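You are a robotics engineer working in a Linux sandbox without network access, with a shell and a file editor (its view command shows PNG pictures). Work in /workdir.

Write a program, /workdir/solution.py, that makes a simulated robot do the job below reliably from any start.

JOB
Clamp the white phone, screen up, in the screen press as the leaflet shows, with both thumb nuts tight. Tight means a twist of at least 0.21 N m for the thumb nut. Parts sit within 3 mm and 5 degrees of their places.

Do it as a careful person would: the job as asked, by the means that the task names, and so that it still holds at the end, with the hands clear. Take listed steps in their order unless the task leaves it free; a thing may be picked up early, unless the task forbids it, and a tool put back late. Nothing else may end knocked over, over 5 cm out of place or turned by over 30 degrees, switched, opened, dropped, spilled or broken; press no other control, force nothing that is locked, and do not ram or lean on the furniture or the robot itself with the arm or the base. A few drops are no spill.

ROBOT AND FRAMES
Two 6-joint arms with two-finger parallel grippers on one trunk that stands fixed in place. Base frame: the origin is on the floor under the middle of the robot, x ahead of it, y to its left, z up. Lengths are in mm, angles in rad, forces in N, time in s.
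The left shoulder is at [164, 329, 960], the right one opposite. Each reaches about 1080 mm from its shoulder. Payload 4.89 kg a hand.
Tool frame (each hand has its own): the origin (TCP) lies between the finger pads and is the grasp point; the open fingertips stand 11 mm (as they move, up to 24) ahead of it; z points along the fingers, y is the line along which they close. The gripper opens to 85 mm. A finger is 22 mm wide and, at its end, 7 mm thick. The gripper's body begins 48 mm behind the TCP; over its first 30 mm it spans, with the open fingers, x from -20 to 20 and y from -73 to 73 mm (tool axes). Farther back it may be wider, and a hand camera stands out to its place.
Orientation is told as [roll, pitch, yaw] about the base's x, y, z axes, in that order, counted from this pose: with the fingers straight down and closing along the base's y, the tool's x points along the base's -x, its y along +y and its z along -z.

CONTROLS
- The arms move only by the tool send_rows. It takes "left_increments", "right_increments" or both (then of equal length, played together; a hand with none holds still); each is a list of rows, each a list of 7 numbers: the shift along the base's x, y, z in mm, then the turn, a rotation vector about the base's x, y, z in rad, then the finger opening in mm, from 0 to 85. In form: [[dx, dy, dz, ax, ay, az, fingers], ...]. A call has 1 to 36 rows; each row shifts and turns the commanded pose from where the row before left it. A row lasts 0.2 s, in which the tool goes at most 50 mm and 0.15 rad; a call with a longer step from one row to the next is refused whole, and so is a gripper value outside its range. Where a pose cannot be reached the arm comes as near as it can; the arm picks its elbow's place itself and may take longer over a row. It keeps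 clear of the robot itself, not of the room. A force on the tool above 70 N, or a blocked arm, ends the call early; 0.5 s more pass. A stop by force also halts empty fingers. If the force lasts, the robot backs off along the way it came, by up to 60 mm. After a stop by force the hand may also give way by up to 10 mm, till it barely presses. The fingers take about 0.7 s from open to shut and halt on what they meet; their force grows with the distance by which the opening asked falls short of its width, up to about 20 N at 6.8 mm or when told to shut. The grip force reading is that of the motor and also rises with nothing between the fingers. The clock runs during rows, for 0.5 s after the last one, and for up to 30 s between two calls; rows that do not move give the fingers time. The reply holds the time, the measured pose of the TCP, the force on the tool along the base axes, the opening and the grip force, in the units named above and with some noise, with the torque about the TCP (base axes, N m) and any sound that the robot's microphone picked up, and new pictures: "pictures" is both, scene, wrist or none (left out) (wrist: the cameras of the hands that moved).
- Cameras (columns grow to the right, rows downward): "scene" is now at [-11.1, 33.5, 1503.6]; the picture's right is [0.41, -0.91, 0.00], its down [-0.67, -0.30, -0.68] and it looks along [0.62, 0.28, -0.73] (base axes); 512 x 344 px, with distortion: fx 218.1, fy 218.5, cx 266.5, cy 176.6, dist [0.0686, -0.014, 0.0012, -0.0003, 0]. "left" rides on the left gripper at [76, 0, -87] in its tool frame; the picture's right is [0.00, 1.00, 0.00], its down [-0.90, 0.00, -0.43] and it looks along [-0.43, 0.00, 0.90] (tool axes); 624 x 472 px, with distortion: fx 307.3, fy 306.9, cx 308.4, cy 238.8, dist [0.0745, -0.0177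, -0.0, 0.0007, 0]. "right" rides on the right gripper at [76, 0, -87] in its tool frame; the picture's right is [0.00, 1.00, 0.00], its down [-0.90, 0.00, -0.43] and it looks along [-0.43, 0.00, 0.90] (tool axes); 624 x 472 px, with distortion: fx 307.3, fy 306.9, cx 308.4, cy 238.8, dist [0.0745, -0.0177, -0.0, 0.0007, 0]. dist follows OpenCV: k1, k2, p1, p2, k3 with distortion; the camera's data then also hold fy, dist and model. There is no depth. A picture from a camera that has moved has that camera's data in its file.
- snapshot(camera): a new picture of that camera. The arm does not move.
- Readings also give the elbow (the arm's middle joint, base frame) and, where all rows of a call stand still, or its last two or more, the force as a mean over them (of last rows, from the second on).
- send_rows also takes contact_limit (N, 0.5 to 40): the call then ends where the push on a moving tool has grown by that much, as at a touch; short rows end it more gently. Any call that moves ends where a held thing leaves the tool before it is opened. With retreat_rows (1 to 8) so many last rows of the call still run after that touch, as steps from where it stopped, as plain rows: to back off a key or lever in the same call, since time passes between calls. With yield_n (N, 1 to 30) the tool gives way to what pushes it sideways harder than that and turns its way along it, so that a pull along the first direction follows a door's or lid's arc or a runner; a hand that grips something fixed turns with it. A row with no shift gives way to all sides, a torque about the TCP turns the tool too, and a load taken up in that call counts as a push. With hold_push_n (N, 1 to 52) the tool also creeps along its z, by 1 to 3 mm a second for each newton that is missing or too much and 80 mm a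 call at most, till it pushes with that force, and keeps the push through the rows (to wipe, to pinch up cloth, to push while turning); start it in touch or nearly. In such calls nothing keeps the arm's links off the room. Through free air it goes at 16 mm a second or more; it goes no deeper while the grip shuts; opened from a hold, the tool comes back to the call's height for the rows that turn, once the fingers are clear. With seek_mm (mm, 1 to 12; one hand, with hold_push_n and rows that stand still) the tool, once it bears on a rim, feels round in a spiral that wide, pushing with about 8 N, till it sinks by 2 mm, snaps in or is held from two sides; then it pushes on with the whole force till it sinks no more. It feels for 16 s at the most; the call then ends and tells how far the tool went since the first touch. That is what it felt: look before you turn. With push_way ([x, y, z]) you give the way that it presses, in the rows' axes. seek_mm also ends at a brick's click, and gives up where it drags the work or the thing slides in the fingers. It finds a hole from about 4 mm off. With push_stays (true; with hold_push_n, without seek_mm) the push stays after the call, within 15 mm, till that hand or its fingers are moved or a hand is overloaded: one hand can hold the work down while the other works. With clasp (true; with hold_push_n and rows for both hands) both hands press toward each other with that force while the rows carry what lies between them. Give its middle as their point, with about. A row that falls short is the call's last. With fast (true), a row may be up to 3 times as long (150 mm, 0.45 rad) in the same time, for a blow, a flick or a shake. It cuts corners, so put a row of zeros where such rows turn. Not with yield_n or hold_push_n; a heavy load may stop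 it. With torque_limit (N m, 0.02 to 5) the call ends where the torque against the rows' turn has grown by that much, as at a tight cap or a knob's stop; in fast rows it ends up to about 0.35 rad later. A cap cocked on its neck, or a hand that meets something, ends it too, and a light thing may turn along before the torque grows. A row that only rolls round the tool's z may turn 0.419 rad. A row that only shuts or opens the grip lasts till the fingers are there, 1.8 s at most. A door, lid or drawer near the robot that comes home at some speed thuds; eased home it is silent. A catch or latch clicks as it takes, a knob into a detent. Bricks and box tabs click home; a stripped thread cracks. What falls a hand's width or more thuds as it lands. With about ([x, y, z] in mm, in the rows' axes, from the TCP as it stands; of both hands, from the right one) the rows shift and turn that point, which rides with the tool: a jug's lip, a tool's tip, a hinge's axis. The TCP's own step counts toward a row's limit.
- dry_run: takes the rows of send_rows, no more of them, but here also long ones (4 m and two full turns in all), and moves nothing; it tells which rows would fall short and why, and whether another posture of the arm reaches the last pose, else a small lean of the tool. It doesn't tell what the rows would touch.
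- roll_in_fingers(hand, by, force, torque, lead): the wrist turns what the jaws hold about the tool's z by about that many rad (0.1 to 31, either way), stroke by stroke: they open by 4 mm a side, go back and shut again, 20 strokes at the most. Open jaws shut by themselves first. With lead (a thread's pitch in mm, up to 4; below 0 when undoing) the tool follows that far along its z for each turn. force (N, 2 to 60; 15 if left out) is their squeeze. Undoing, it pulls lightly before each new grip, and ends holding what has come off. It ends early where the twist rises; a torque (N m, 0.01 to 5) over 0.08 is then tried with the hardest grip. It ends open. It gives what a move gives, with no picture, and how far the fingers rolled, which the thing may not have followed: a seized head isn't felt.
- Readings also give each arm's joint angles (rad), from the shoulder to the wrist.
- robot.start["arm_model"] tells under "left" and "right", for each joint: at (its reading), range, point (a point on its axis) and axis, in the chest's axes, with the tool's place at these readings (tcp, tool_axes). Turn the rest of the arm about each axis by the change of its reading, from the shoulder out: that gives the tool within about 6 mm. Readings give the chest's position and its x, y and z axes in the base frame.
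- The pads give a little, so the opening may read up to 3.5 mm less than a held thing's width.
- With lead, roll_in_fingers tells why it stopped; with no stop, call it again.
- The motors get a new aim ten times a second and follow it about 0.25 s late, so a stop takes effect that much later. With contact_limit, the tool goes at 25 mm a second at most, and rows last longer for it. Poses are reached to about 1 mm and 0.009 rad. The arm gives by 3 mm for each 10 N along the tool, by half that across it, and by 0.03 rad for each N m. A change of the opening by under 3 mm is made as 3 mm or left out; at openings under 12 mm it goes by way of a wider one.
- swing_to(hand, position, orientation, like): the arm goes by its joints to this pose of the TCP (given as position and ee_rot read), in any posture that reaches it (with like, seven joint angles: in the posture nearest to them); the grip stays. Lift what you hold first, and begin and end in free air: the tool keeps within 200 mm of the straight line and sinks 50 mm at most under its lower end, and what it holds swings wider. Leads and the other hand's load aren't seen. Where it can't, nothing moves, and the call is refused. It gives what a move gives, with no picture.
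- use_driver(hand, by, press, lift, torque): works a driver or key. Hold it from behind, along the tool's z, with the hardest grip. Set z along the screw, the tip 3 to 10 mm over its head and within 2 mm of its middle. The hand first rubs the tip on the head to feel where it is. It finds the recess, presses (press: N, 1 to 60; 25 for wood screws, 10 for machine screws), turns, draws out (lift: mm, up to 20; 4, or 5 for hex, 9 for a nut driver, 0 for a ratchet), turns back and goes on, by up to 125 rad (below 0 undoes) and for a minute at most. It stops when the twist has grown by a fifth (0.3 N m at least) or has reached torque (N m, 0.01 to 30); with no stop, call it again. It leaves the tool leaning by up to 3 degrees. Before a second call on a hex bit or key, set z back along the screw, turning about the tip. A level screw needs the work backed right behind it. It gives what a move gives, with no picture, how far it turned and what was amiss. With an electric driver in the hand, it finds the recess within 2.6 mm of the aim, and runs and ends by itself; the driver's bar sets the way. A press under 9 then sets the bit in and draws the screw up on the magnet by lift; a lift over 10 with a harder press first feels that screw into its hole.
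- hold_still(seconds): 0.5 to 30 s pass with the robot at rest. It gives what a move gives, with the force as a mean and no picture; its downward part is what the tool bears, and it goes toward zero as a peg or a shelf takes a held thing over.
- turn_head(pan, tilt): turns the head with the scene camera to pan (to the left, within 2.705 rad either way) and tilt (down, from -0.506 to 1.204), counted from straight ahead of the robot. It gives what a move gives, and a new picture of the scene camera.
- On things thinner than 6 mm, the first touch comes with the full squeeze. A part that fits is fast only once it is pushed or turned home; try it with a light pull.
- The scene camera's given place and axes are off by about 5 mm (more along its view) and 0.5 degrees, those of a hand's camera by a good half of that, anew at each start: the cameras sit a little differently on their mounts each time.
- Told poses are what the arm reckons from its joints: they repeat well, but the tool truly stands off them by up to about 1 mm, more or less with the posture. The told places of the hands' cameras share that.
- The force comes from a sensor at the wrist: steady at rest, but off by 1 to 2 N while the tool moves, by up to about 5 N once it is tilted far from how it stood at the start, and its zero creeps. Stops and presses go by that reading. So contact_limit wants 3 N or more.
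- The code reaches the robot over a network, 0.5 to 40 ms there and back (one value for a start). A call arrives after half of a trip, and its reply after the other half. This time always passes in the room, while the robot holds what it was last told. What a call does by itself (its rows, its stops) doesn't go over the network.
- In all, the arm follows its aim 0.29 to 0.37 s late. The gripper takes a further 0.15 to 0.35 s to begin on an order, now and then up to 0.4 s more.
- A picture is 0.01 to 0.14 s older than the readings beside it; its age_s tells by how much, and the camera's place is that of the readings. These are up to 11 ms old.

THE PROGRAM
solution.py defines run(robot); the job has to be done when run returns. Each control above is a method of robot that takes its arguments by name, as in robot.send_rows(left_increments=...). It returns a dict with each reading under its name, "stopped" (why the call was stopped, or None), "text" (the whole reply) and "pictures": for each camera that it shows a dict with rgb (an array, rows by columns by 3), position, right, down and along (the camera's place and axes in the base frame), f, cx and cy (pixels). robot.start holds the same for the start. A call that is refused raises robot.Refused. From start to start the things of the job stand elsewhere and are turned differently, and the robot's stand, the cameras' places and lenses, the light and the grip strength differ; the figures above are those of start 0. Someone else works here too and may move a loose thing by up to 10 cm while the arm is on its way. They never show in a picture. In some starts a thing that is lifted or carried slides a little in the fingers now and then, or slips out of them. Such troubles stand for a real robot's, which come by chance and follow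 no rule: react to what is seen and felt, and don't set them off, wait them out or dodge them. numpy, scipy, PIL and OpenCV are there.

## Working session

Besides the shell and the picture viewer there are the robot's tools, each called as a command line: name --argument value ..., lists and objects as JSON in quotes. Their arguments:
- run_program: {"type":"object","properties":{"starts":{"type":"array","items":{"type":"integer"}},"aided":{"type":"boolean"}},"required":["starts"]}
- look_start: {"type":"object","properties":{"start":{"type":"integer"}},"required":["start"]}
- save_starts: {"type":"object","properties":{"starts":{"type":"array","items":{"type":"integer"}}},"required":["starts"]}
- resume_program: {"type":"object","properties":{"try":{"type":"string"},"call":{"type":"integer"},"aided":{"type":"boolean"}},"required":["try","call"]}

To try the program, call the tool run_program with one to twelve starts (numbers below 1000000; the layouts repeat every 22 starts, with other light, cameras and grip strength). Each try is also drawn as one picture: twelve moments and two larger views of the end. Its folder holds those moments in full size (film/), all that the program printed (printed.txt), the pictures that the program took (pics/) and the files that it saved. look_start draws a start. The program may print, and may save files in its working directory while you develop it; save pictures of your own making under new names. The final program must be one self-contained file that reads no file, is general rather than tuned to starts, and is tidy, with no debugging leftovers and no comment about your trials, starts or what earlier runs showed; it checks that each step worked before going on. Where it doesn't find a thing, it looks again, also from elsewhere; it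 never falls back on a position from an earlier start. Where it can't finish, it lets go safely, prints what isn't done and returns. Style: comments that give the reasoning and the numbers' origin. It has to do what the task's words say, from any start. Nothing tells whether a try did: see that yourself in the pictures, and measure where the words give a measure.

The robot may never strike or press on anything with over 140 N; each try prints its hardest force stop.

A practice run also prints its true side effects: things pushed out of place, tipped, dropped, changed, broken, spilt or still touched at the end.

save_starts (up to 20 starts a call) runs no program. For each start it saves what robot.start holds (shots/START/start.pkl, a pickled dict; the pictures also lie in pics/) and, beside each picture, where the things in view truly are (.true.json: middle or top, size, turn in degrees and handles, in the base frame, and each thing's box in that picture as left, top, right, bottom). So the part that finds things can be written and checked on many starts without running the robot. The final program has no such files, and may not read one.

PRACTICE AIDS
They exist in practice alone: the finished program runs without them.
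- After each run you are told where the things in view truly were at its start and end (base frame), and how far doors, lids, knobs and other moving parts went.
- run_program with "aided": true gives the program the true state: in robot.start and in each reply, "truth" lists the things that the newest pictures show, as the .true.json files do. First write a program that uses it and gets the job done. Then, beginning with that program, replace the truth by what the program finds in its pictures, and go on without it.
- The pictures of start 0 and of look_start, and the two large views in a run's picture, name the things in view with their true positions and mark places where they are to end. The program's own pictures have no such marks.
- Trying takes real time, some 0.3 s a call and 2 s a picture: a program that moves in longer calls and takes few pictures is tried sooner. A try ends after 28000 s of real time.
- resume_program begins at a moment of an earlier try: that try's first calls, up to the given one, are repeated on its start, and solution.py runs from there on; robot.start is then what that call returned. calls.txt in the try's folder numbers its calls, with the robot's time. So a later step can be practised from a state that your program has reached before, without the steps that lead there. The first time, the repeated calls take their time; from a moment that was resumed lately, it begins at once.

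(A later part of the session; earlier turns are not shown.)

run_program --starts '[2,3,5,6,8,9,12,13,15,17,18,21]'

```text
start 2: the program ran to its end; ended at 1002 s after 394 calls; force stops 0; side effects: none; picture: runs/017_start2/film.png
truly, at the start (base frame, mm): green pad middle [902.0, -67.0, 744.0], turned 87.0 degrees; white phone middle [763.0, -53.0, 745.0], turned -7.0 degrees; red pad middle [873.0, -447.0, 744.0], turned -102.0 degrees; pressure plate middle [708.0, -492.0, 748.0], turned -160.0 degrees; bridge bar middle [681.0, -316.0, 745.0], turned -86.0 degrees; thumb nut middle [654.0, -68.0, 747.0], turned -126.0 degrees; thumb nut middle [734.0, -238.0, 747.0], turned -173.0 degrees
truly, at the end (base frame, mm): green pad middle [869.0, -265.0, 756.0], turned 90.0 degrees; white phone middle [868.0, -265.0, 765.0], turned -90.0 degrees; red pad middle [868.0, -265.0, 773.0], turned -90.0 degrees; pressure plate middle [868.0, -265.0, 785.0], turned -90.0 degrees; bridge bar middle [868.0, -266.0, 798.0], turned -90.0 degrees; thumb nut middle [868.0, -355.0, 810.0], turned -44.0 degrees; thumb nut middle [868.0, -175.0, 811.0], turned -51.0 degrees; swab tube middle [718.0, 680.0, 779.0], turned -90.0 degrees; microfibre cloth middle [823.0, 445.0, 742.0], its own corners [[644.0, 577.0, 741.0], [687.0, 268.0, 741.0], [1002.0, 316.0, 741.0], [957.0, 617.0, 741.0]], 99% lying open
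fitting the phone: the phone is not where it was; trying again
fitting the first thumb nut: the arm fell short; trying again
fitting the second thumb nut: the second thumb nut does not go in; trying again
fitting the second thumb nut: the arm fell short; trying again
The phone is clamped; each thumb nut took a twist of 0.24 N m or more.

start 3: the program ran to its end; ended at 923 s after 310 calls; force stops 0; side effects: none; picture: runs/017_start3/film.png
truly, at the start (base frame, mm): green pad middle [923.0, -48.0, 744.0], turned -172.0 degrees; white phone middle [723.0, -116.0, 745.0], turned -89.0 degrees; red pad middle [848.0, -401.0, 744.0], turned -80.0 degrees; pressure plate middle [727.0, -296.0, 748.0], turned -90.0 degrees; bridge bar middle [652.0, -288.0, 745.0], turned -86.0 degrees; thumb nut middle [946.0, -408.0, 747.0], turned -175.0 degrees; thumb nut middle [938.0, -248.0, 747.0], turned -50.0 degrees; cleaning tray middle [800.0, 185.0, 754.0], turned -90.0 degrees
truly, at the end (base frame, mm): green pad middle [869.0, -215.0, 756.0], turned 90.0 degrees; white phone middle [868.0, -214.0, 765.0], turned -90.0 degrees; red pad middle [868.0, -215.0, 773.0], turned -90.0 degrees; pressure plate middle [868.0, -215.0, 785.0], turned -90.0 degrees; bridge bar middle [869.0, -215.0, 798.0], turned -90.0 degrees; thumb nut middle [868.0, -305.0, 810.0], turned 154.0 degrees; thumb nut middle [868.0, -125.0, 811.0], turned 75.0 degrees; microfibre cloth middle [823.0, 495.0, 742.0], its own corners [[644.0, 627.0, 741.0], [687.0, 318.0, 741.0], [1002.0, 366.0, 741.0], [957.0, 667.0, 741.0]], 99% lying open; swab tube middle [718.0, 730.0, 779.0], turned -90.0 degrees
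fitting the first thumb nut: the arm fell short; trying again
fitting the second thumb nut: the arm fell short; trying again
The phone is clamped; each thumb nut took a twist of 0.24 N m or more.

start 5: the program ran to its end; ended at 951 s after 353 calls; force stops 0; side effects: none; picture: runs/017_start5/film.png
truly, at the start (base frame, mm): green pad middle [907.0, -129.0, 744.0], turned -72.0 degrees; white phone middle [771.0, -177.0, 745.0], turned 17.0 degrees; red pad middle [899.0, -498.0, 744.0], turned -127.0 degrees; pressure plate middle [738.0, -502.0, 748.0], turned -33.0 degrees; bridge bar middle [664.0, -265.0, 745.0], turned -88.0 degrees; thumb nut middle [930.0, -383.0, 747.0], turned -74.0 degrees; thumb nut middle [726.0, -396.0, 747.0], turned -7.0 degrees; cleaning tray middle [800.0, 85.0, 754.0], turned -90.0 degrees
truly, at the end (base frame, mm): green pad middle [868.0, -315.0, 756.0], turned -90.0 degrees; white phone middle [868.0, -315.0, 765.0], turned 90.0 degrees; red pad middle [868.0, -316.0, 773.0], turned -90.0 degrees; pressure plate middle [868.0, -314.0, 785.0], turned -90.0 degrees; bridge bar middle [868.0, -315.0, 798.0], turned -90.0 degrees; thumb nut middle [868.0, -405.0, 810.0], turned -82.0 degrees; thumb nut middle [868.0, -225.0, 811.0], turned 111.0 degrees; swab tube middle [718.0, 630.0, 779.0], turned -90.0 degrees; microfibre cloth middle [823.0, 395.0, 742.0], its own corners [[644.0, 527.0, 741.0], [687.0, 218.0, 741.0], [1002.0, 266.0, 741.0], [957.0, 567.0, 741.0]], 99% lying open; dust brush middle [708.0, 715.0, 781.0], turned -90.0 degrees; air blower middle [838.0, 635.0, 792.0], turned -90.0 degrees
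fitting the green pad: the green pad is not where it was; trying again
fitting the first thumb nut: the arm fell short; trying again
fitting the second thumb nut: the arm fell short; trying again
The phone is clamped; each thumb nut took a twist of 0.24 N m or more.

start 6: the program ran to its end; ended at 228 s after 114 calls; force stops 0; side effects: none; picture: runs/017_start6/film.png
truly, at the start (base frame, mm): green pad middle [905.0, -33.0, 744.0], turned 1.0 degrees; white phone middle [732.0, -19.0, 745.0], turned -105.0 degrees; red pad middle [907.0, -434.0, 744.0], turned 83.0 degrees; pressure plate middle [792.0, -377.0, 748.0], turned -66.0 degrees; bridge bar middle [665.0, -260.0, 745.0], turned -91.0 degrees; thumb nut middle [930.0, 33.0, 747.0], turned -28.0 degrees; thumb nut middle [645.0, -41.0, 747.0], turned -109.0 degrees; cleaning tray middle [800.0, 185.0, 754.0], turned -90.0 degrees
truly, at the end (base frame, mm): green pad middle [922.0, -133.0, 764.0], turned -69.0 degrees; white phone middle [732.0, -19.0, 745.0], turned -105.0 degrees; red pad middle [907.0, -434.0, 744.0], turned 83.0 degrees; pressure plate middle [792.0, -377.0, 748.0], turned -66.0 degrees; bridge bar middle [665.0, -260.0, 745.0], turned -91.0 degrees; thumb nut middle [930.0, 33.0, 747.0], turned -28.0 degrees; thumb nut middle [645.0, -41.0, 747.0], turned -109.0 degrees; microfibre cloth middle [823.0, 495.0, 742.0], its own corners [[644.0, 627.0, 741.0], [687.0, 318.0, 741.0], [1002.0, 366.0, 741.0], [957.0, 667.0, 741.0]], 99% lying open; swab tube middle [718.0, 730.0, 779.0], turned -90.0 degrees
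fitting the green pad: stopped in row 17 (right hand): the held thing left the tool; the commanded pose is now the measured one; trying again
fitting the green pad: there is no room to take the green pad; trying again
fitting the green pad: there is no room to take the green pad; trying again
fitting the green pad: there is no room to take the green pad; trying again
fitting the green pad: there is no room to take the green pad; trying again
fitting the green pad: there is no room to take the green pad; trying again
fitting the green pad: there is no room to take the green pad; trying again
fitting the green pad: there is no room to take the green pad; trying again
fitting the green pad: there is no room to take the green pad; trying again
fitting the green pad: there is no room to take the green pad; trying again
fitting the green pad: there is no room to take the green pad; trying again
fitting the green pad: there is no room to take the green pad; trying again
fitting the green pad: there is no room to take the green pad; trying again
fitting the green pad: there is no room to take the green pad; trying again
fitting the green pad: there is no room to take the green pad; trying again
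fitting the green pad: there is no room to take the green pad; trying again
fitting the green pad: there is no room to take the green pad; trying again
fitting the green pad: there is no room to take the green pad; trying again
Stopped: fitting the green pad did not work out. Not done: green pad, phone, red pad, pressure plate, bridge bar, first thumb nut, second thumb nut, tightening, last check.

start 8: the program ran to its end; ended at 904 s after 307 calls; force stops 0; side effects: none; picture: runs/017_start8/film.png
truly, at the start (base frame, mm): green pad middle [934.0, -42.0, 744.0], turned -37.0 degrees; white phone middle [797.0, -28.0, 745.0], turned -84.0 degrees; red pad middle [825.0, -467.0, 744.0], turned 80.0 degrees; pressure plate middle [807.0, -245.0, 748.0], turned -67.0 degrees; bridge bar middle [714.0, -215.0, 745.0], turned -90.0 degrees; thumb nut middle [655.0, -283.0, 747.0], turned 105.0 degrees; thumb nut middle [732.0, -434.0, 747.0], turned 175.0 degrees; cleaning tray middle [850.0, 185.0, 754.0], turned -90.0 degrees
truly, at the end (base frame, mm): green pad middle [918.0, -214.0, 756.0], turned -90.0 degrees; white phone middle [918.0, -215.0, 765.0], turned -90.0 degrees; red pad middle [918.0, -215.0, 773.0], turned 90.0 degrees; pressure plate middle [918.0, -216.0, 785.0], turned -90.0 degrees; bridge bar middle [918.0, -214.0, 798.0], turned -90.0 degrees; thumb nut middle [918.0, -305.0, 811.0], turned 175.0 degrees; thumb nut middle [918.0, -125.0, 811.0], turned -170.0 degrees; microfibre cloth middle [873.0, 495.0, 742.0], its own corners [[694.0, 627.0, 741.0], [737.0, 318.0, 741.0], [1052.0, 366.0, 741.0], [1007.0, 667.0, 741.0]], 99% lying open; swab tube middle [768.0, 730.0, 779.0], turned -90.0 degrees
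fitting the first thumb nut: the arm fell short; trying again
fitting the second thumb nut: the arm fell short; trying again
The phone is clamped; each thumb nut took a twist of 0.24 N m or more.

start 9: the program ran to its end; ended at 990 s after 363 calls; force stops 0; side effects: none; picture: runs/017_start9/film.png
truly, at the start (base frame, mm): green pad middle [850.0, -118.0, 744.0], turned -32.0 degrees; white phone middle [696.0, -116.0, 745.0], turned -128.0 degrees; red pad middle [899.0, -509.0, 744.0], turned -152.0 degrees; pressure plate middle [727.0, -439.0, 748.0], turned -87.0 degrees; bridge bar middle [639.0, -326.0, 745.0], turned -96.0 degrees; thumb nut middle [985.0, -360.0, 747.0], turned -126.0 degrees; thumb nut middle [988.0, -156.0, 747.0], turned 40.0 degrees; cleaning tray middle [800.0, 85.0, 754.0], turned -90.0 degrees
truly, at the end (base frame, mm): green pad middle [868.0, -315.0, 756.0], turned -90.0 degrees; white phone middle [869.0, -314.0, 765.0], turned -90.0 degrees; red pad middle [867.0, -315.0, 773.0], turned -90.0 degrees; pressure plate middle [868.0, -315.0, 785.0], turned -90.0 degrees; bridge bar middle [868.0, -315.0, 798.0], turned -90.0 degrees; thumb nut middle [868.0, -405.0, 811.0], turned -91.0 degrees; thumb nut middle [868.0, -225.0, 811.0], turned 46.0 degrees; swab tube middle [718.0, 630.0, 779.0], turned -90.0 degrees; microfibre cloth middle [823.0, 395.0, 742.0], its own corners [[644.0, 527.0, 741.0], [687.0, 218.0, 741.0], [1002.0, 266.0, 741.0], [957.0, 567.0, 741.0]], 99% lying open; dust brush middle [708.0, 715.0, 781.0], turned -90.0 degrees
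fitting the first thumb nut: the arm fell short; trying again
fitting the second thumb nut: the arm fell short; trying again
The phone is clamped; each thumb nut took a twist of 0.24 N m or more.

start 12: the program ran to its end; ended at 926 s after 338 calls; force stops 0; side effects: none; picture: runs/017_start12/film.png
truly, at the start (base frame, mm): green pad middle [873.0, -2.0, 744.0], turned -151.0 degrees; white phone middle [745.0, -91.0, 745.0], turned -93.0 degrees; red pad middle [888.0, -399.0, 744.0], turned 131.0 degrees; pressure plate middle [677.0, -400.0, 748.0], turned -17.0 degrees; bridge bar middle [662.0, -66.0, 745.0], turned 97.0 degrees; thumb nut middle [750.0, -199.0, 747.0], turned -97.0 degrees; cleaning tray middle [800.0, 185.0, 754.0], turned -90.0 degrees
truly, at the end (base frame, mm): green pad middle [869.0, -215.0, 756.0], turned -90.0 degrees; white phone middle [868.0, -215.0, 765.0], turned -90.0 degrees; red pad middle [868.0, -215.0, 773.0], turned 90.0 degrees; pressure plate middle [868.0, -215.0, 785.0], turned -90.0 degrees; bridge bar middle [868.0, -216.0, 798.0], turned 90.0 degrees; thumb nut middle [868.0, -305.0, 811.0], turned 34.0 degrees; thumb nut middle [868.0, -125.0, 811.0], turned -88.0 degrees; microfibre cloth middle [823.0, 495.0, 742.0], its own corners [[644.0, 627.0, 741.0], [687.0, 318.0, 741.0], [1002.0, 366.0, 741.0], [957.0, 667.0, 741.0]], 99% lying open; swab tube middle [718.0, 730.0, 779.0], turned -90.0 degrees
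fitting the red pad: the red pad is not where it was; trying again
fitting the first thumb nut: the arm fell short; trying again
fitting the second thumb nut: stopped in row 14 (right hand): the held thing left the tool; the commanded pose is now the measured one; trying again
fitting the second thumb nut: the arm fell short; trying again
The phone is clamped; each thumb nut took a twist of 0.24 N m or more.

start 13: the program ran to its end; ended at 922 s after 303 calls; force stops 0; side effects: none; picture: runs/017_start13/film.png
truly, at the start (base frame, mm): green pad middle [836.0, -25.0, 744.0], turned 169.0 degrees; white phone middle [735.0, -171.0, 745.0], turned -99.0 degrees; red pad middle [954.0, -410.0, 744.0], turned 22.0 degrees; pressure plate middle [742.0, -342.0, 748.0], turned -82.0 degrees; bridge bar middle [666.0, -395.0, 745.0], turned 86.0 degrees; thumb nut middle [951.0, -237.0, 747.0], turned -16.0 degrees; thumb nut middle [970.0, -306.0, 747.0], turned 126.0 degrees
truly, at the end (base frame, mm): green pad middle [868.0, -215.0, 756.0], turned 90.0 degrees; white phone middle [868.0, -215.0, 765.0], turned -90.0 degrees; red pad middle [868.0, -215.0, 773.0], turned 90.0 degrees; pressure plate middle [868.0, -216.0, 785.0], turned -90.0 degrees; bridge bar middle [868.0, -215.0, 798.0], turned 90.0 degrees; thumb nut middle [868.0, -125.0, 811.0], turned 28.0 degrees; thumb nut middle [868.0, -305.0, 811.0], turned 124.0 degrees; microfibre cloth middle [823.0, 495.0, 742.0], its own corners [[644.0, 627.0, 741.0], [687.0, 318.0, 741.0], [1002.0, 366.0, 741.0], [957.0, 667.0, 741.0]], 99% lying open; swab tube middle [718.0, 730.0, 779.0], turned -90.0 degrees
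fitting the first thumb nut: the arm fell short; trying again
fitting the second thumb nut: the arm fell short; trying again
The phone is clamped; each thumb nut took a twist of 0.24 N m or more.

start 15: the program ran to its end; ended at 907 s after 314 calls; force stops 0; side effects: none; picture: runs/017_start15/film.png
truly, at the start (base frame, mm): green pad middle [583.0, 611.0, 744.0], turned 42.0 degrees; white phone middle [558.0, 474.0, 745.0], turned 136.0 degrees; red pad middle [817.0, 269.0, 744.0], turned -51.0 degrees; pressure plate middle [670.0, 356.0, 748.0], turned -49.0 degrees; bridge bar middle [634.0, 286.0, 745.0], turned 135.0 degrees; thumb nut middle [436.0, 466.0, 747.0], turned 169.0 degrees; thumb nut middle [769.0, 572.0, 747.0], turned -90.0 degrees; cleaning tray middle [399.0, 732.0, 754.0], turned -45.0 degrees
truly, at the end (base frame, mm): green pad middle [731.0, 497.0, 756.0], turned -45.0 degrees; white phone middle [731.0, 497.0, 765.0], turned 135.0 degrees; red pad middle [731.0, 497.0, 773.0], turned -45.0 degrees; pressure plate middle [731.0, 497.0, 785.0], turned -45.0 degrees; bridge bar middle [731.0, 497.0, 798.0], turned 135.0 degrees; thumb nut middle [794.0, 433.0, 810.0], turned 125.0 degrees; thumb nut middle [667.0, 561.0, 811.0], turned 76.0 degrees
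fitting the first thumb nut: the arm fell short; trying again
fitting the second thumb nut: the arm fell short; trying again
The phone is clamped; each thumb nut took a twist of 0.24 N m or more.

start 17: the program ran to its end; ended at 166 s after 90 calls; force stops 0; side effects: none; picture: runs/017_start17/film.png
truly, at the start (base frame, mm): green pad middle [942.0, -10.0, 744.0], turned 115.0 degrees; white phone middle [799.0, -12.0, 745.0], turned -90.0 degrees; red pad middle [941.0, -438.0, 744.0], turned 97.0 degrees; pressure plate middle [813.0, -478.0, 748.0], turned -95.0 degrees; bridge bar middle [686.0, -112.0, 745.0], turned -85.0 degrees; thumb nut middle [942.0, -249.0, 747.0], turned 154.0 degrees; thumb nut middle [946.0, -158.0, 747.0], turned -35.0 degrees; cleaning tray middle [800.0, 185.0, 754.0], turned -90.0 degrees
truly, at the end (base frame, mm): green pad middle [942.0, -10.0, 744.0], turned 115.0 degrees; white phone middle [799.0, -12.0, 745.0], turned -90.0 degrees; red pad middle [941.0, -438.0, 744.0], turned 97.0 degrees; pressure plate middle [813.0, -478.0, 748.0], turned -95.0 degrees; bridge bar middle [686.0, -112.0, 745.0], turned -85.0 degrees; thumb nut middle [942.0, -249.0, 747.0], turned 154.0 degrees; thumb nut middle [946.0, -158.0, 747.0], turned -35.0 degrees; microfibre cloth middle [823.0, 495.0, 742.0], its own corners [[644.0, 627.0, 741.0], [687.0, 318.0, 741.0], [1002.0, 366.0, 741.0], [957.0, 667.0, 741.0]], 99% lying open
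fitting the green pad: there is no room to take the green pad; trying again
fitting the green pad: there is no room to take the green pad; trying again
fitting the green pad: there is no room to take the green pad; trying again
fitting the green pad: there is no room to take the green pad; trying again
fitting the green pad: there is no room to take the green pad; trying again
fitting the green pad: there is no room to take the green pad; trying again
fitting the green pad: there is no room to take the green pad; trying again
fitting the green pad: there is no room to take the green pad; trying again
fitting the green pad: there is no room to take the green pad; trying again
fitting the green pad: there is no room to take the green pad; trying again
fitting the green pad: there is no room to take the green pad; trying again
fitting the green pad: there is no room to take the green pad; trying again
fitting the green pad: there is no room to take the green pad; trying again
fitting the green pad: there is no room to take the green pad; trying again
fitting the green pad: there is no room to take the green pad; trying again
fitting the green pad: there is no room to take the green pad; trying again
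fitting the green pad: there is no room to take the green pad; trying again
fitting the green pad: there is no room to take the green pad; trying again
Stopped: fitting the green pad did not work out. Not done: green pad, phone, red pad, pressure plate, bridge bar, first thumb nut, second thumb nut, tightening, last check.

start 18: the program ran to its end; ended at 1302 s after 596 calls; force stops 0; side effects: none; picture: runs/017_start18/film.png
truly, at the start (base frame, mm): green pad middle [937.0, -43.0, 744.0], turned 137.0 degrees; white phone middle [762.0, -69.0, 745.0], turned -141.0 degrees; red pad middle [865.0, -454.0, 744.0], turned 82.0 degrees; pressure plate middle [725.0, -325.0, 748.0], turned -90.0 degrees; bridge bar middle [635.0, -229.0, 745.0], turned -92.0 degrees; thumb nut middle [694.0, -191.0, 747.0], turned 93.0 degrees; thumb nut middle [736.0, -444.0, 747.0], turned 15.0 degrees; cleaning tray middle [800.0, 185.0, 754.0], turned -90.0 degrees
truly, at the end (base frame, mm): green pad middle [868.0, -215.0, 756.0], turned 90.0 degrees; white phone middle [868.0, -215.0, 765.0], turned -90.0 degrees; red pad middle [868.0, -215.0, 773.0], turned 90.0 degrees; pressure plate middle [868.0, -215.0, 785.0], turned -90.0 degrees; bridge bar middle [868.0, -215.0, 798.0], turned -90.0 degrees; thumb nut middle [868.0, -305.0, 811.0], turned 96.0 degrees; thumb nut middle [868.0, -125.0, 811.0], turned 95.0 degrees; microfibre cloth middle [823.0, 495.0, 742.0], its own corners [[644.0, 627.0, 741.0], [687.0, 318.0, 741.0], [1002.0, 366.0, 741.0], [957.0, 667.0, 741.0]], 99% lying open; swab tube middle [718.0, 730.0, 779.0], turned -90.0 degrees
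fitting the phone: stopped in row 8 (right hand): the held thing left the tool; the commanded pose is now the measured one; trying again
fitting the bridge bar: stopped in row 6 (right hand): the held thing left the tool; the commanded pose is now the measured one; trying again
fitting the first thumb nut: the first thumb nut does not go in; trying again
fitting the first thumb nut: the first thumb nut does not go in; trying again
fitting the first thumb nut: stopped in row 11 (right hand): the held thing left the tool; the commanded pose is now the measured one; trying again
fitting the first thumb nut: the first thumb nut does not go in; trying again
fitting the first thumb nut: the arm fell short; trying again
fitting the second thumb nut: the arm fell short; trying again
The phone is clamped; each thumb nut took a twist of 0.24 N m or more.

start 21: the program ran to its end; ended at 166 s after 90 calls; force stops 0; side effects: none; picture: runs/017_start21/film.png
truly, at the start (base frame, mm): green pad middle [918.0, -30.0, 744.0], turned 119.0 degrees; white phone middle [753.0, -36.0, 745.0], turned -166.0 degrees; red pad middle [941.0, -394.0, 744.0], turned 123.0 degrees; pressure plate middle [687.0, -414.0, 748.0], turned 37.0 degrees; bridge bar middle [694.0, -240.0, 745.0], turned -130.0 degrees; thumb nut middle [803.0, -234.0, 747.0], turned -8.0 degrees; thumb nut middle [815.0, -453.0, 747.0], turned -6.0 degrees; cleaning tray middle [800.0, 185.0, 754.0], turned -90.0 degrees
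truly, at the end (base frame, mm): green pad middle [918.0, -30.0, 744.0], turned 119.0 degrees; white phone middle [753.0, -36.0, 745.0], turned -166.0 degrees; red pad middle [941.0, -394.0, 744.0], turned 123.0 degrees; pressure plate middle [687.0, -414.0, 748.0], turned 37.0 degrees; bridge bar middle [694.0, -240.0, 745.0], turned -130.0 degrees; thumb nut middle [803.0, -234.0, 747.0], turned -8.0 degrees; thumb nut middle [815.0, -453.0, 747.0], turned -6.0 degrees; microfibre cloth middle [823.0, 495.0, 742.0], its own corners [[644.0, 627.0, 741.0], [687.0, 318.0, 741.0], [1002.0, 366.0, 741.0], [957.0, 667.0, 741.0]], 99% lying open; swab tube middle [718.0, 730.0, 779.0], turned -90.0 degrees; dust brush middle [708.0, 815.0, 781.0], turned -90.0 degrees; air blower middle [838.0, 735.0, 792.0], turned -90.0 degrees
fitting the green pad: there is no room to take the green pad; trying again
fitting the green pad: there is no room to take the green pad; trying again
fitting the green pad: there is no room to take the green pad; trying again
fitting the green pad: there is no room to take the green pad; trying again
fitting the green pad: there is no room to take the green pad; trying again
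fitting the green pad: there is no room to take the green pad; trying again
fitting the green pad: there is no room to take the green pad; trying again
fitting the green pad: there is no room to take the green pad; trying again
fitting the green pad: there is no room to take the green pad; trying again
fitting the green pad: there is no room to take the green pad; trying again
fitting the green pad: there is no room to take the green pad; trying again
fitting the green pad: there is no room to take the green pad; trying again
fitting the green pad: there is no room to take the green pad; trying again
fitting the green pad: there is no room to take the green pad; trying again
fitting the green pad: there is no room to take the green pad; trying again
fitting the green pad: there is no room to take the green pad; trying again
fitting the green pad: there is no room to take the green pad; trying again
fitting the green pad: there is no room to take the green pad; trying again
Stopped: fitting the green pad did not work out. Not done: green pad, phone, red pad, pressure plate, bridge bar, first thumb nut, second thumb nut, tightening, last check.
```

```bash
cd /workdir && ls && wc -l src/* && cat build.sh && cat src/1_shapes.py src/2_vision.py
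```

```text
__pycache__
build.sh
dev
old
pics
runs
shots
solution.py
src
start0
view
  190 src/1_shapes.py
  308 src/2_vision.py
  127 src/3_arm.py
  152 src/4_bench.py
  655 src/5_job.py
   61 src/9_debug.py
 1493 total
cd /workdir
if [ "$1" = final ]; then cat src/[1-5]_*.py > solution.py; else cat src/[1-5]_*.py src/9_debug.py $2 > solution.py; fi
python3 -m py_compile solution.py
"""Clamp the phone in the screen press.

The leaflet's order is: green pad, phone (screen up), red pad, pressure plate (boss up),
bridge bar over both studs, two thumb nuts. One arm does it all. Every thing is found by
its colour and then measured by fitting its known outline to the hand camera's pictures.
Lengths are in mm, angles in rad, and a pose is a 4 x 4 matrix.
"""
import itertools

import cv2
import numpy as np
from numpy.linalg import inv, norm
from scipy.ndimage import gaussian_filter1d, maximum_filter1d
from scipy.spatial import ConvexHull
from scipy.spatial.transform import Rotation

# ---------------------------------------------------------------------------- geometry

UP = np.array([0.0, 0.0, 1.0])
DEGREE = np.pi / 180
FINGERS_DOWN = np.diag([-1.0, 1.0, -1.0, 1.0])  # the tool at roll = pitch = yaw = 0


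def pose(at=(0, 0, 0), turn=(0, 0, 0)):
    T = np.eye(4)
    T[:3, :3] = cv2.Rodrigues(np.array(turn, float))[0]
    T[:3, 3] = at
    return T


def apply(T, points):
    return np.asarray(points, float) @ T[:3, :3].T + T[:3, 3]


def moved(T, shift=(0, 0, 0), turn=(0, 0, 0)):
    """T shifted, and turned about its own origin, both along the base's axes."""
    return pose(T[:3, 3] + shift, turn) @ pose(-T[:3, 3]) @ T


def turn_between(A, B):
    return Rotation.from_matrix(B[:3, :3] @ A[:3, :3].T).as_rotvec()


def tilt(T):
    return np.arccos(np.clip(T[2, 2], -1, 1))


def heading(T):
    return np.arctan2(T[1, 0], T[0, 0])


def ramp(x, low, high):
    """0 at low, 1 at high, straight between them."""
    return np.clip((x - low) / (high - low), 0, 1)


# ------------------------------------------------------------------------------ shapes

class Solid:
    """A convex body. Its stuff says what it looks like; a traced one is used to measure."""

    def __init__(self, stuff, corners, traced=True):
        self.stuff, self.traced = stuff, traced
        self.corners = np.array(corners, float)
        self.planes = np.unique(ConvexHull(self.corners).equations.round(6), axis=0)

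    def entry(self, eyes, rays):
        """How far each ray runs before it enters the body; infinite where it misses."""
        outside = eyes @ self.planes[:, :3].T + self.planes[:, 3]
        rate = rays @ self.planes[:, :3].T + 1e-12
        run = -outside / rate
        near = np.where(rate < 0, run, 0).max(-1)
        far = np.where(rate > 0, run, np.inf).min(-1)
        return np.where(near < far, near, np.inf)


def box(xs, ys, zs):
    return list(itertools.product(xs, ys, zs))


def prism(plan, low, high):
    return [(x, y, z) for x, y in plan for z in (low, high)]


def face(plan, z):
    return prism(plan, z - 0.04, z)


def circle(radius, x=0.0, count=32):
    angles = np.arange(count) * 2 * np.pi / count
    return [(x + radius * np.cos(a), radius * np.sin(a)) for a in angles]


def rounded(half_length, half_width, radius):
    return [(i * (half_length - radius + radius * np.cos(a)),
             j * (half_width - radius + radius * np.sin(a)))
            for i in (-1, 1) for j in (-1, 1) for a in np.linspace(0, np.pi / 2, 5)]


class Shape:
    """A rigid thing, with its origin in the middle of its underside and x along it.

    The first solid is the face that it is searched by. grip is the range of heights over
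    which its sides can be held.
    """

    def __init__(self, solids, grip=None):
        self.solids, self.grip = solids, grip
        self.stuff = solids[0].stuff
        self.face = solids[0].corners.max(0)
        self.corners = np.concatenate([s.corners for s in solids])
        self.length, self.width, _ = np.ptp(self.corners, axis=0)
        self.height = self.corners[:, 2].max()
        self.round = self.length < 1.1 * self.width


# The sizes of the kit were triangulated from close pictures of the hand camera.
BASE_TOP, GUIDE_TOP, STUD_TOP = 12.0, 41.0, 74.0  # over the bench
STUD_X = 90.0  # each stud, from the middle of the press
THREAD_LEAD = 1.25  # M8


def press_shape():
    """Blue base, two black U-guides with chamfered lips (0.7 mm of play a side), studs."""
    solids = [Solid("blue", box((-111.7, 111.7), (-47.7, 47.7), (1.6, 11.2))
                    + box((-111.1, 111.1), (-47.1, 47.1), (1.0, 11.8)))]
    wall, lip = (BASE_TOP, GUIDE_TOP - 3), (GUIDE_TOP,)
    for i in (-1, 1):
        solids.append(Solid("black", box((66.7 * i, 71.6 * i), (-35.35, 35.35), wall)
                            + box((69.0 * i, 71.6 * i), (-35.35, 35.35), lip)))
        for j in (-1, 1):
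            solids.append(Solid("black", box((46.1 * i, 66.7 * i), (30.45 * j, 35.35 * j), wall)
                                + box((46.1 * i, 66.7 * i), (32.8 * j, 35.35 * j), lip)))
        solids.append(Solid("steel", prism(circle(4.5, STUD_X * i, 12), BASE_TOP, STUD_TOP),
                            traced=False))
    return Shape(solids)


def pad_shape(colour, width=59.4):
    return Shape([Solid(colour, prism(rounded(65.9, width / 2, 6), 0.4, 8))], grip=(0, 8))


def faced_shape(stuff, plan, grip, *more):
    """A metal part: its sides mirror what is around it, so only the top face is traced."""
    low, top = grip
    return Shape([Solid(stuff, face(plan, top)),
                  Solid("side", prism(plan, low, top - 0.05), traced=False), *more], grip)


def hand_shape(opening):
    """What the hand camera sees of the gripper: palm, fingers and their links."""
    end, half = fingertip(opening), opening / 2
    bodies = [box((-20, 20), (-40, 40), (-78, -52))]
    for j in (-1, 1):
        bodies.append(box((-11.5, 11.5), (j * (half - 0.3), j * (half + 8)), (end + 0.5,))
                      + box((-11.5, 11.5), (j * (half - 0.3), j * (half + 15)),
                            (end - 20, end - 40)))
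        bodies.append(box((-15, 15), (j * (half + 4), j * (half + 31)), (end - 38, end - 60))
                      + box((-20, 20), (j * 6, j * 73), (-60, -78)))
    return Shape([Solid("hand", corners, traced=False) for corners in bodies])


def fingertip(opening):
    """How far the fingertips stand ahead of the TCP; from touching a table at each opening."""
    return float(np.interp(opening, (0, 24, 45, 60, 72, 85), (24.3, 24, 21.9, 19.2, 16.1, 11.1)))


PRESS = press_shape()
PHONE = Shape([Solid("neutral", face(rounded(66, 29.35, 6.8), 9.4)),  # the white rim
               Solid("screen", face(rounded(64.1, 27.8, 4.9), 9.5)),
               Solid("side", prism(rounded(66, 29.7, 7), 0, 9.3), traced=False)], grip=(0, 9))
PLATE = faced_shape("grey", rounded(65.8, 29.6, 5.7), (0, 7.8),
                    Solid("steel", prism(circle(16, count=16), 7.8, 16), traced=False))
BAR = faced_shape("orange", rounded(105.85, 11.9, 0.1), (0, 9.9),
                  *[Solid("hole", face(circle(4.75, STUD_X * i), 9.95)) for i in (-1, 1)])
NUT = faced_shape("yellow", circle(14.7), (5, 14.95),  # a knurled disc on a narrow collar
                  Solid("hole", face(circle(4.15), 15)),
                  Solid("side", prism(circle(8, count=12), 0, 5), traced=False))
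# An A3 sheet that leans back by 30 degrees; the origin is the middle of its lower edge.
LEAFLET = Shape([Solid("paper", box((-213, 213), (-3, 195), (0,))
                       + box((-213, 213), (-3,), (8,))
                       + box((-213, 213), (146, 156), (268,)), traced=False)])

# Leaflet steps 2 to 6: each part lies on the one before. The nuts of step 7 lie on the bar.
STACK = {"green pad": pad_shape("green"), "phone": PHONE, "red pad": pad_shape("red"),
         "pressure plate": PLATE, "bridge bar": BAR}
NUTS = ("first thumb nut", "second thumb nut")
PARTS = {**STACK, **{name: NUT for name in NUTS}}
SEAT_HEIGHT = dict(zip(PARTS, (BASE_TOP, 20.0, 29.3, 37.3, 53.3, 63.3, 63.3)))


# ------------------------------------------------------------------------------ vision

# Hue ranges in degrees, wide enough for the cameras' colour casts.
HUES = {"red": (-15, 17), "orange": (19, 37), "yellow": (37, 66), "green": (82, 140),
        "table": (165, 204), "blue": (210, 268)}


class View:
    """One picture with its camera. told is the camera's pose as the robot gives it."""

    def __init__(self, picture):
        self.rgb = picture["rgb"].astype(np.float32)
        self.lens = np.array([[picture["f"], 0, picture["cx"]],
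                              [0, picture.get("fy", picture["f"]), picture["cy"]], [0, 0, 1]])
        self.dist = np.array(picture.get("dist", np.zeros(5)), float)
        axes = np.array([picture["right"], picture["down"], picture["along"]]).T
        self.told = pose(picture["position"], Rotation.from_matrix(axes).as_rotvec())
        self.T = self.told
        self.hand = []  # (shape, pose) of the gripper, where it is in the picture
        self.maps = {}

    def pixels(self, points):
        """Pixels of points in the camera's frame; the clips keep far ones from folding back."""
        x, y = np.clip(points[:, :2] / np.maximum(points[:, 2:], 1e-3), -3, 3).T
        k1, k2, p1, p2, k3 = self.dist
        r2 = np.minimum(x * x + y * y, 3.5)
        swell = 1 + r2 * (k1 + r2 * (k2 + r2 * k3))
        u = x * swell + 2 * p1 * x * y + p2 * (r2 + 2 * x * x)
        v = y * swell + 2 * p2 * x * y + p1 * (r2 + 2 * y * y)
        return np.stack([u, v], 1) * self.lens.diagonal()[:2] + self.lens[:2, 2]

    def project(self, T, points):
        return self.pixels(apply(inv(self.T) @ T, points))

    def rays(self, uv):
        flat = cv2.undistortPoints(np.asarray(uv, float).reshape(-1, 1, 2), self.lens, self.dist)
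        return np.c_[flat.reshape(-1, 2), np.ones(len(flat))] @ self.T[:3, :3].T

    def on_plane(self, uv, frame, z):
        """Where pixels lie on the plane at height z of a frame, in that frame."""
        eye, rays = apply(inv(frame), self.T[:3, 3]), self.rays(uv) @ frame[:3, :3]
        return (eye + rays * (z - eye[2]) / np.minimum(rays[:, 2:], -0.05))[:, :2]

    def grid(self, frame, xs, ys, z):
        """Pixels of a level grid in a frame, with rows along ys and columns along xs."""
        x, y = np.meshgrid(xs, ys)
        uv = self.project(frame, np.c_[x.ravel(), y.ravel(), np.full(x.size, z)])
        return uv.reshape(*x.shape, 2)

    def inside(self, uv, margin=0):
        size = np.array(self.rgb.shape[1::-1])
        return ((uv >= margin) & (uv <= size - 1 - margin)).all(-1)

    def likeness(self, stuff):
        """How much each pixel looks like that stuff, from 0 to 1."""
        if stuff not in self.maps:
            smooth = cv2.GaussianBlur(self.rgb, (0, 0), 0.7)
            hue, saturation, value = cv2.split(cv2.cvtColor(smooth, cv2.COLOR_RGB2HSV))
            chroma = saturation * value
            if stuff in HUES:
                low, high = HUES[stuff]
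                beyond = np.abs((hue - (low + high) / 2 + 180) % 360 - 180) - (high - low) / 2
                like = ramp(beyond, 3, -3) * ramp(saturation, 0.18, 0.32) * ramp(chroma, 10, 24)
            elif stuff == "black":
                like = ramp(value, 110, 70) * ramp(chroma, 36, 20)
            elif stuff == "grey":
                like = ramp(value, 55, 85) * ramp(saturation, 0.32, 0.2)
            else:  # neutral: the phone's screen is black, or white where it mirrors a lamp
                like = np.maximum(self.likeness("black"), ramp(saturation, 0.32, 0.2))
            self.maps[stuff] = like.astype(np.float32)
        return self.maps[stuff]

    def uncovered(self, things, grow=3):
        """1 at the pixels that show neither the gripper nor one of these things, else 0."""
        mask = np.ones(self.rgb.shape[:2], np.uint8)
        for shape, T in things + self.hand:
            for solid in shape.solids:
                rim = outline(self, solid, T, step=12)
                if rim:
                    cv2.fillPoly(mask, [np.round(rim[1]).astype(np.int32)], 0)
        return cv2.erode(mask, np.ones((2 * grow + 1,) * 2, np.uint8)).astype(np.float32)


def sample(image, uv, border=cv2.BORDER_CONSTANT):
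    uv = uv.astype(np.float32)
    return cv2.remap(image, uv[..., 0], uv[..., 1], cv2.INTER_LINEAR, borderMode=border)


def outline(view, solid, T, step=4):
    """A solid's silhouette, every few pixels: own points, pixels, outward normals, depths."""
    to_camera = inv(view.T) @ T
    seen = apply(to_camera, solid.corners)
    ahead = seen[:, 2] > 5
    if ahead.sum() < 3:
        return None
    corners, seen = solid.corners[ahead], seen[ahead]
    flat = seen[:, :2] / seen[:, 2:] * view.lens[0, 0]
    a = cv2.convexHull(flat.astype(np.float32), returnPoints=False).ravel()
    b = np.roll(a, -1)
    length = norm(flat[b] - flat[a], axis=1) + 1e-9
    ends = np.cumsum(length)
    count = int(np.clip(ends[-1] / step, 32, 500))
    along = (np.arange(count) + 0.5) * ends[-1] / count
    side = np.searchsorted(ends, along)
    a, b, share = a[side], b[side], 1 - (ends[side] - along) / length[side]
    share = share * seen[a, 2] / (share * seen[a, 2] + (1 - share) * seen[b, 2])  # perspective
    run = corners[b] - corners[a]
    points = corners[a] + run * share[:, None]
    here = apply(to_camera, points)
    uv = view.pixels(here)
    du, dv = (view.pixels(apply(to_camera, points + 1e-3 * run)) - uv).T
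    return points, uv, np.stack([dv, -du], 1) / (np.hypot(du, dv)[:, None] + 1e-12), here[:, 2]


def first_hit(view, uv, things):
    """Depth and stuff of the nearest known solid at each pixel."""
    rays, depth, stuff = view.rays(uv), np.full(len(uv), np.inf), np.full(len(uv), "", "U8")
    for shape, T in things:
        eye, own_rays = apply(inv(T), view.T[:3, 3]), rays @ T[:3, :3]
        passing = norm(np.cross(own_rays, eye), axis=1) / norm(own_rays, axis=1)
        near = np.flatnonzero(passing < norm(shape.corners, axis=1).max())
        for solid in shape.solids:
            run = solid.entry(eye, own_rays[near])
            nearer = run < depth[near]
            depth[near[nearer]], stuff[near[nearer]] = run[nearer], solid.stuff
    return depth, stuff


class Edges:
    """The picture's edges within reach pixels of where a shape's outline should be.

    A long reach goes by likeness alone, which is hard to mislead; a short one goes by the
    colours on both sides of the outline, which is good to a tenth of a pixel.
    """

    def __init__(self, view, shape, T, things, reach):
        self.view, self.count, self.share = view, 0, 0.0
        rims = [(outline(view, s, T, 2 if s.stuff == "hole" else 4), s.stuff)
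                for s in shape.solids if s.traced and (reach < 4 or s.stuff != "screen")]
        rims = [(*rim, np.full(len(rim[0]), stuff, "U8")) for rim, stuff in rims if rim]
        if not rims:
            return
        points, uv, normal, depth, stuff = (np.concatenate(column) for column in zip(*rims))
        # Keep what is in sight, with the same stuff within and a different one beyond.
        keep, everything = view.inside(uv, 5), things + view.hand + [(shape, T)]
        behind, hit = first_hit(view, uv - 2 * normal, everything)
        keep &= ((hit == stuff) | (hit == "screen") & (stuff == "neutral")) & (behind > depth - 15)
        glare = sample(view.rgb, (uv - 3 * normal)[None])[0, :, 0] > 100
        keep &= ~(glare & (stuff == "screen"))
        for gap in (1, 4):
            behind, hit = first_hit(view, uv + gap * normal, everything)
            keep &= (hit != stuff) & (behind > depth - 10) & (hit != "steel") & (hit != "hand")
        self.count, self.share = keep.sum(), keep[stuff != "screen"].mean()
        if not self.count:
            return
        self.points, uv, self.normal, stuff = points[keep], uv[keep], normal[keep], stuff[keep]
        steps = np.arange(-reach - 4, reach + 4.1, 0.5)
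        lines = uv[:, None] + steps[:, None] * self.normal[:, None]
        slope = (self.by_likeness(lines, stuff, shape.stuff) if reach > 4 and shape is not PHONE
                 else self.by_colour(lines, stuff, steps))
        favour = (np.abs(steps) <= reach) * np.exp(-0.5 * (steps / reach) ** 2)
        peaks = slope * (slope == maximum_filter1d(slope, 3)) * favour
        best = np.argmax(peaks, axis=1).clip(1, len(steps) - 2)
        before, peak, after = (slope[np.arange(self.count), best + k] for k in (-1, 0, 1))
        self.weight = ramp(peak, 0.3, 1) * (peaks.max(1) > 0)
        offset = steps[best] + 0.25 * (after - before) / np.maximum(2 * peak - before - after, 1e-9)
        self.found = uv + np.where(self.weight > 0, offset, 0)[:, None] * self.normal

    def by_likeness(self, lines, stuff, around_holes):
        profile = np.zeros(lines.shape[:2])
        for kind in set(stuff):
            like = -self.view.likeness(around_holes) if kind == "hole" else self.view.likeness(kind)
            profile[stuff == kind] = sample(like, lines[stuff == kind], cv2.BORDER_REPLICATE)
        return -gaussian_filter1d(profile, 4, order=1, mode="nearest") / 0.06  # 1: a clear step

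    def by_colour(self, lines, stuff, steps):
        colours = sample(self.view.rgb, lines, cv2.BORDER_REPLICATE)
        inner = colours[:, np.abs(steps + 2.75) < 1].mean(1)
        change = colours[:, np.abs(steps - 2.75) < 1].mean(1) - inner
        # Shade on a coloured thing scales its colour, so that kind of change counts little.
        own = inner / (norm(inner, axis=1, keepdims=True) + 1e-6)
        shade = own * (change * own).sum(1, keepdims=True)
        change -= 0.9 * np.isin(stuff, ("red", "green", "blue"))[:, None] * shade
        change /= norm(change, axis=1, keepdims=True) + 1e-6
        # The phone's rim is too thin to take its colour; it has more red than all around it.
        change[stuff == "screen"], change[stuff == "neutral"] = (1, 0, 0), (-1, 0, 0)
        profile = (colours * change[:, None]).sum(2)
        return gaussian_filter1d(profile, 1.8, order=1, mode="nearest") / 3  # 1: 20 grey levels

    def misfit(self, T):
        return ((self.view.project(T, self.points) - self.found) * self.normal).sum(1)


def solve(misfit, weight, start, spread, reach):
    """Robust least squares; each unknown is expected within its spread of zero.

    Points along one edge err together, so each counts as if good to 1.5 pixels only.
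    """
    x, scale = start / spread, max(0.4, reach / 4)
    for _ in range(5):
        error = misfit(x * spread)
        rates = np.array([misfit((x + 1e-3 * unit) * spread) - error
                          for unit in np.eye(len(x))]) / 1e-3
        pull = rates * weight / (1 + (error / scale) ** 2) / 1.5 ** 2
        x = x - np.linalg.solve(pull @ rates.T + np.eye(len(x)), pull @ error + x)
    return x * spread


# How far a pose may be from its guess: along and about the thing's own x, y and z.
LYING = np.array([20, 20, 0.4, 0.003, 0.003, 0.3])
ANYHOW = np.array([20, 20, 10, 0.2, 0.2, 0.3])
FIXED = np.array([0.4, 0.4, 0.3, 0.0015, 0.0015, 0.0015])
HELD = np.array([10, 1, 3, 0.015, 0.15, 0.02])
ON_STUD = np.array([0.3, 0.3, 5, 0.005, 0.005, 0.005])
FAR, NEAR, FINE = (14, 10, 6, 3, 2), (6, 3, 2), (3, 2)  # the reach of each round, in pixels


class Fit:
    """A shape's pose, fitted to its edges in some views.

    share is how much of the outline was in sight, match how much of that was met.
    """

    def __init__(self, views, shape, guess, things, spread, reaches=NEAR):
        self.T, self.share, self.match = guess, 0.0, 0.0
        spread = spread * (1, 1, 1, 1, 1, 1e-6 if shape.round else 1)
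        x = np.zeros(6)
        for reach in reaches:
            edges = [e for e in (Edges(v, shape, self.T, things, reach) for v in views) if e.count]
            if not edges:
                return

            def misfit(x):
                T = guess @ pose(x[:3], x[3:])
                return np.concatenate([e.misfit(T) for e in edges])

            weight = np.concatenate([e.weight for e in edges])
            x = solve(misfit, weight, x, spread, reach)
            self.T = guess @ pose(x[:3], x[3:])
        self.share = max(e.share for e in edges)
        self.match = np.mean((weight > 0.2) * ramp(np.abs(misfit(x)), 1.4, 0.6))

    @property
    def good(self):
        return self.share > 0.3 and self.match > 0.6


def matches(evidence, seen, xs, ys, template, reach, angles):
    """Slide and turn a template over a map: the peaks as (score, x, y, angle), best first.

    A perfect match scores 1, and still does with a quarter of it hidden.
    """
    cell = xs[1] - xs[0]
    span = cell * np.arange(-np.ceil(reach / cell), np.ceil(reach / cell) + 1)
    x, y = np.meshgrid(span, span)
    best, turned = np.zeros_like(evidence), np.zeros_like(evidence)
    for angle in angles:
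        cos, sin = np.cos(angle), np.sin(angle)
        within, around = template(x * cos + y * sin, y * cos - x * sin)
        kernel = (within / within.sum() - around / around.sum()).astype(np.float32) / 2
        total, share = (cv2.filter2D(image, -1, k, borderType=cv2.BORDER_CONSTANT)
                        for image, k in ((evidence, kernel), (seen, np.abs(kernel))))
        score = total / np.maximum(share, 0.75)
        turned[score > best], best = angle, np.maximum(best, score)
    rows, columns = np.nonzero((best == cv2.dilate(best, np.ones((13, 13)))) & (best > 0.3))
    return sorted(zip(best[rows, columns], xs[columns], ys[rows], turned[rows, columns]))[::-1]


def spot(view, shape, frame, things, heights=(0,), least=0.6):
    """Rough poses at which a shape may lie level at these heights of a frame, best first."""
    free, like = view.uncovered(things), view.likeness(shape.stuff)
    pixels = 3 * np.argwhere((cv2.erode(like, np.ones((3, 3))) * free)[::3, ::3] > 0.5)[:, ::-1]
    half_length, half_width, top = shape.face
    eye = apply(inv(frame), view.T[:3, 3])

    def template(x, y):
        beyond = (np.hypot(x, y) - half_length if shape.round
                  else np.maximum(np.abs(x) - half_length, np.abs(y) - half_width))
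        return (beyond < 0) & (beyond > -10), (beyond > 2) & (beyond < 10)

    found = []
    for height in heights if len(pixels) else ():
        plan = view.on_plane(pixels, frame, height + top)
        plan = plan[norm(plan - eye[:2], axis=1) < 1.8 * (eye[2] - height)]  # not too flat a view
        if len(plan):
            xs, ys = (np.arange(low - 30, high + 30, 2.5)
                      for low, high in zip(plan.min(0), plan.max(0)))
            uv = view.grid(frame, xs, ys, height + top)
            peaks = matches(sample((2 * like - 1) * free, uv), sample(free, uv), xs, ys, template,
                            np.hypot(half_length, half_width) + 12,
                            [0] if shape.round else np.arange(0, np.pi, 4 / half_length))
            found += [(score, frame @ pose((x, y, height), angle * UP))
                      for score, x, y, angle in peaks if score > least]
    return [T for _, T in sorted(found, key=lambda entry: -entry[0])]


def darkness(view, T, things):
    """The darkest fifth of the phone's or plate's face at T against the bench; NaN if hidden.

    Both are of one size. The plate gives 0.65 or more, the screen 0.3 or less unless it glares.
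    """
    uv = view.grid(T, np.linspace(-58, 58, 20), np.linspace(-23, 23, 9), 9)
    free, bench = sample(view.uncovered(things), uv) > 0.99, view.likeness("table") > 0.5
    if free.mean() < 0.4 or not bench.any():
        return np.nan
    value = view.rgb.max(2)
    return np.percentile(sample(value, uv)[free], 20) / np.median(value[bench])
```

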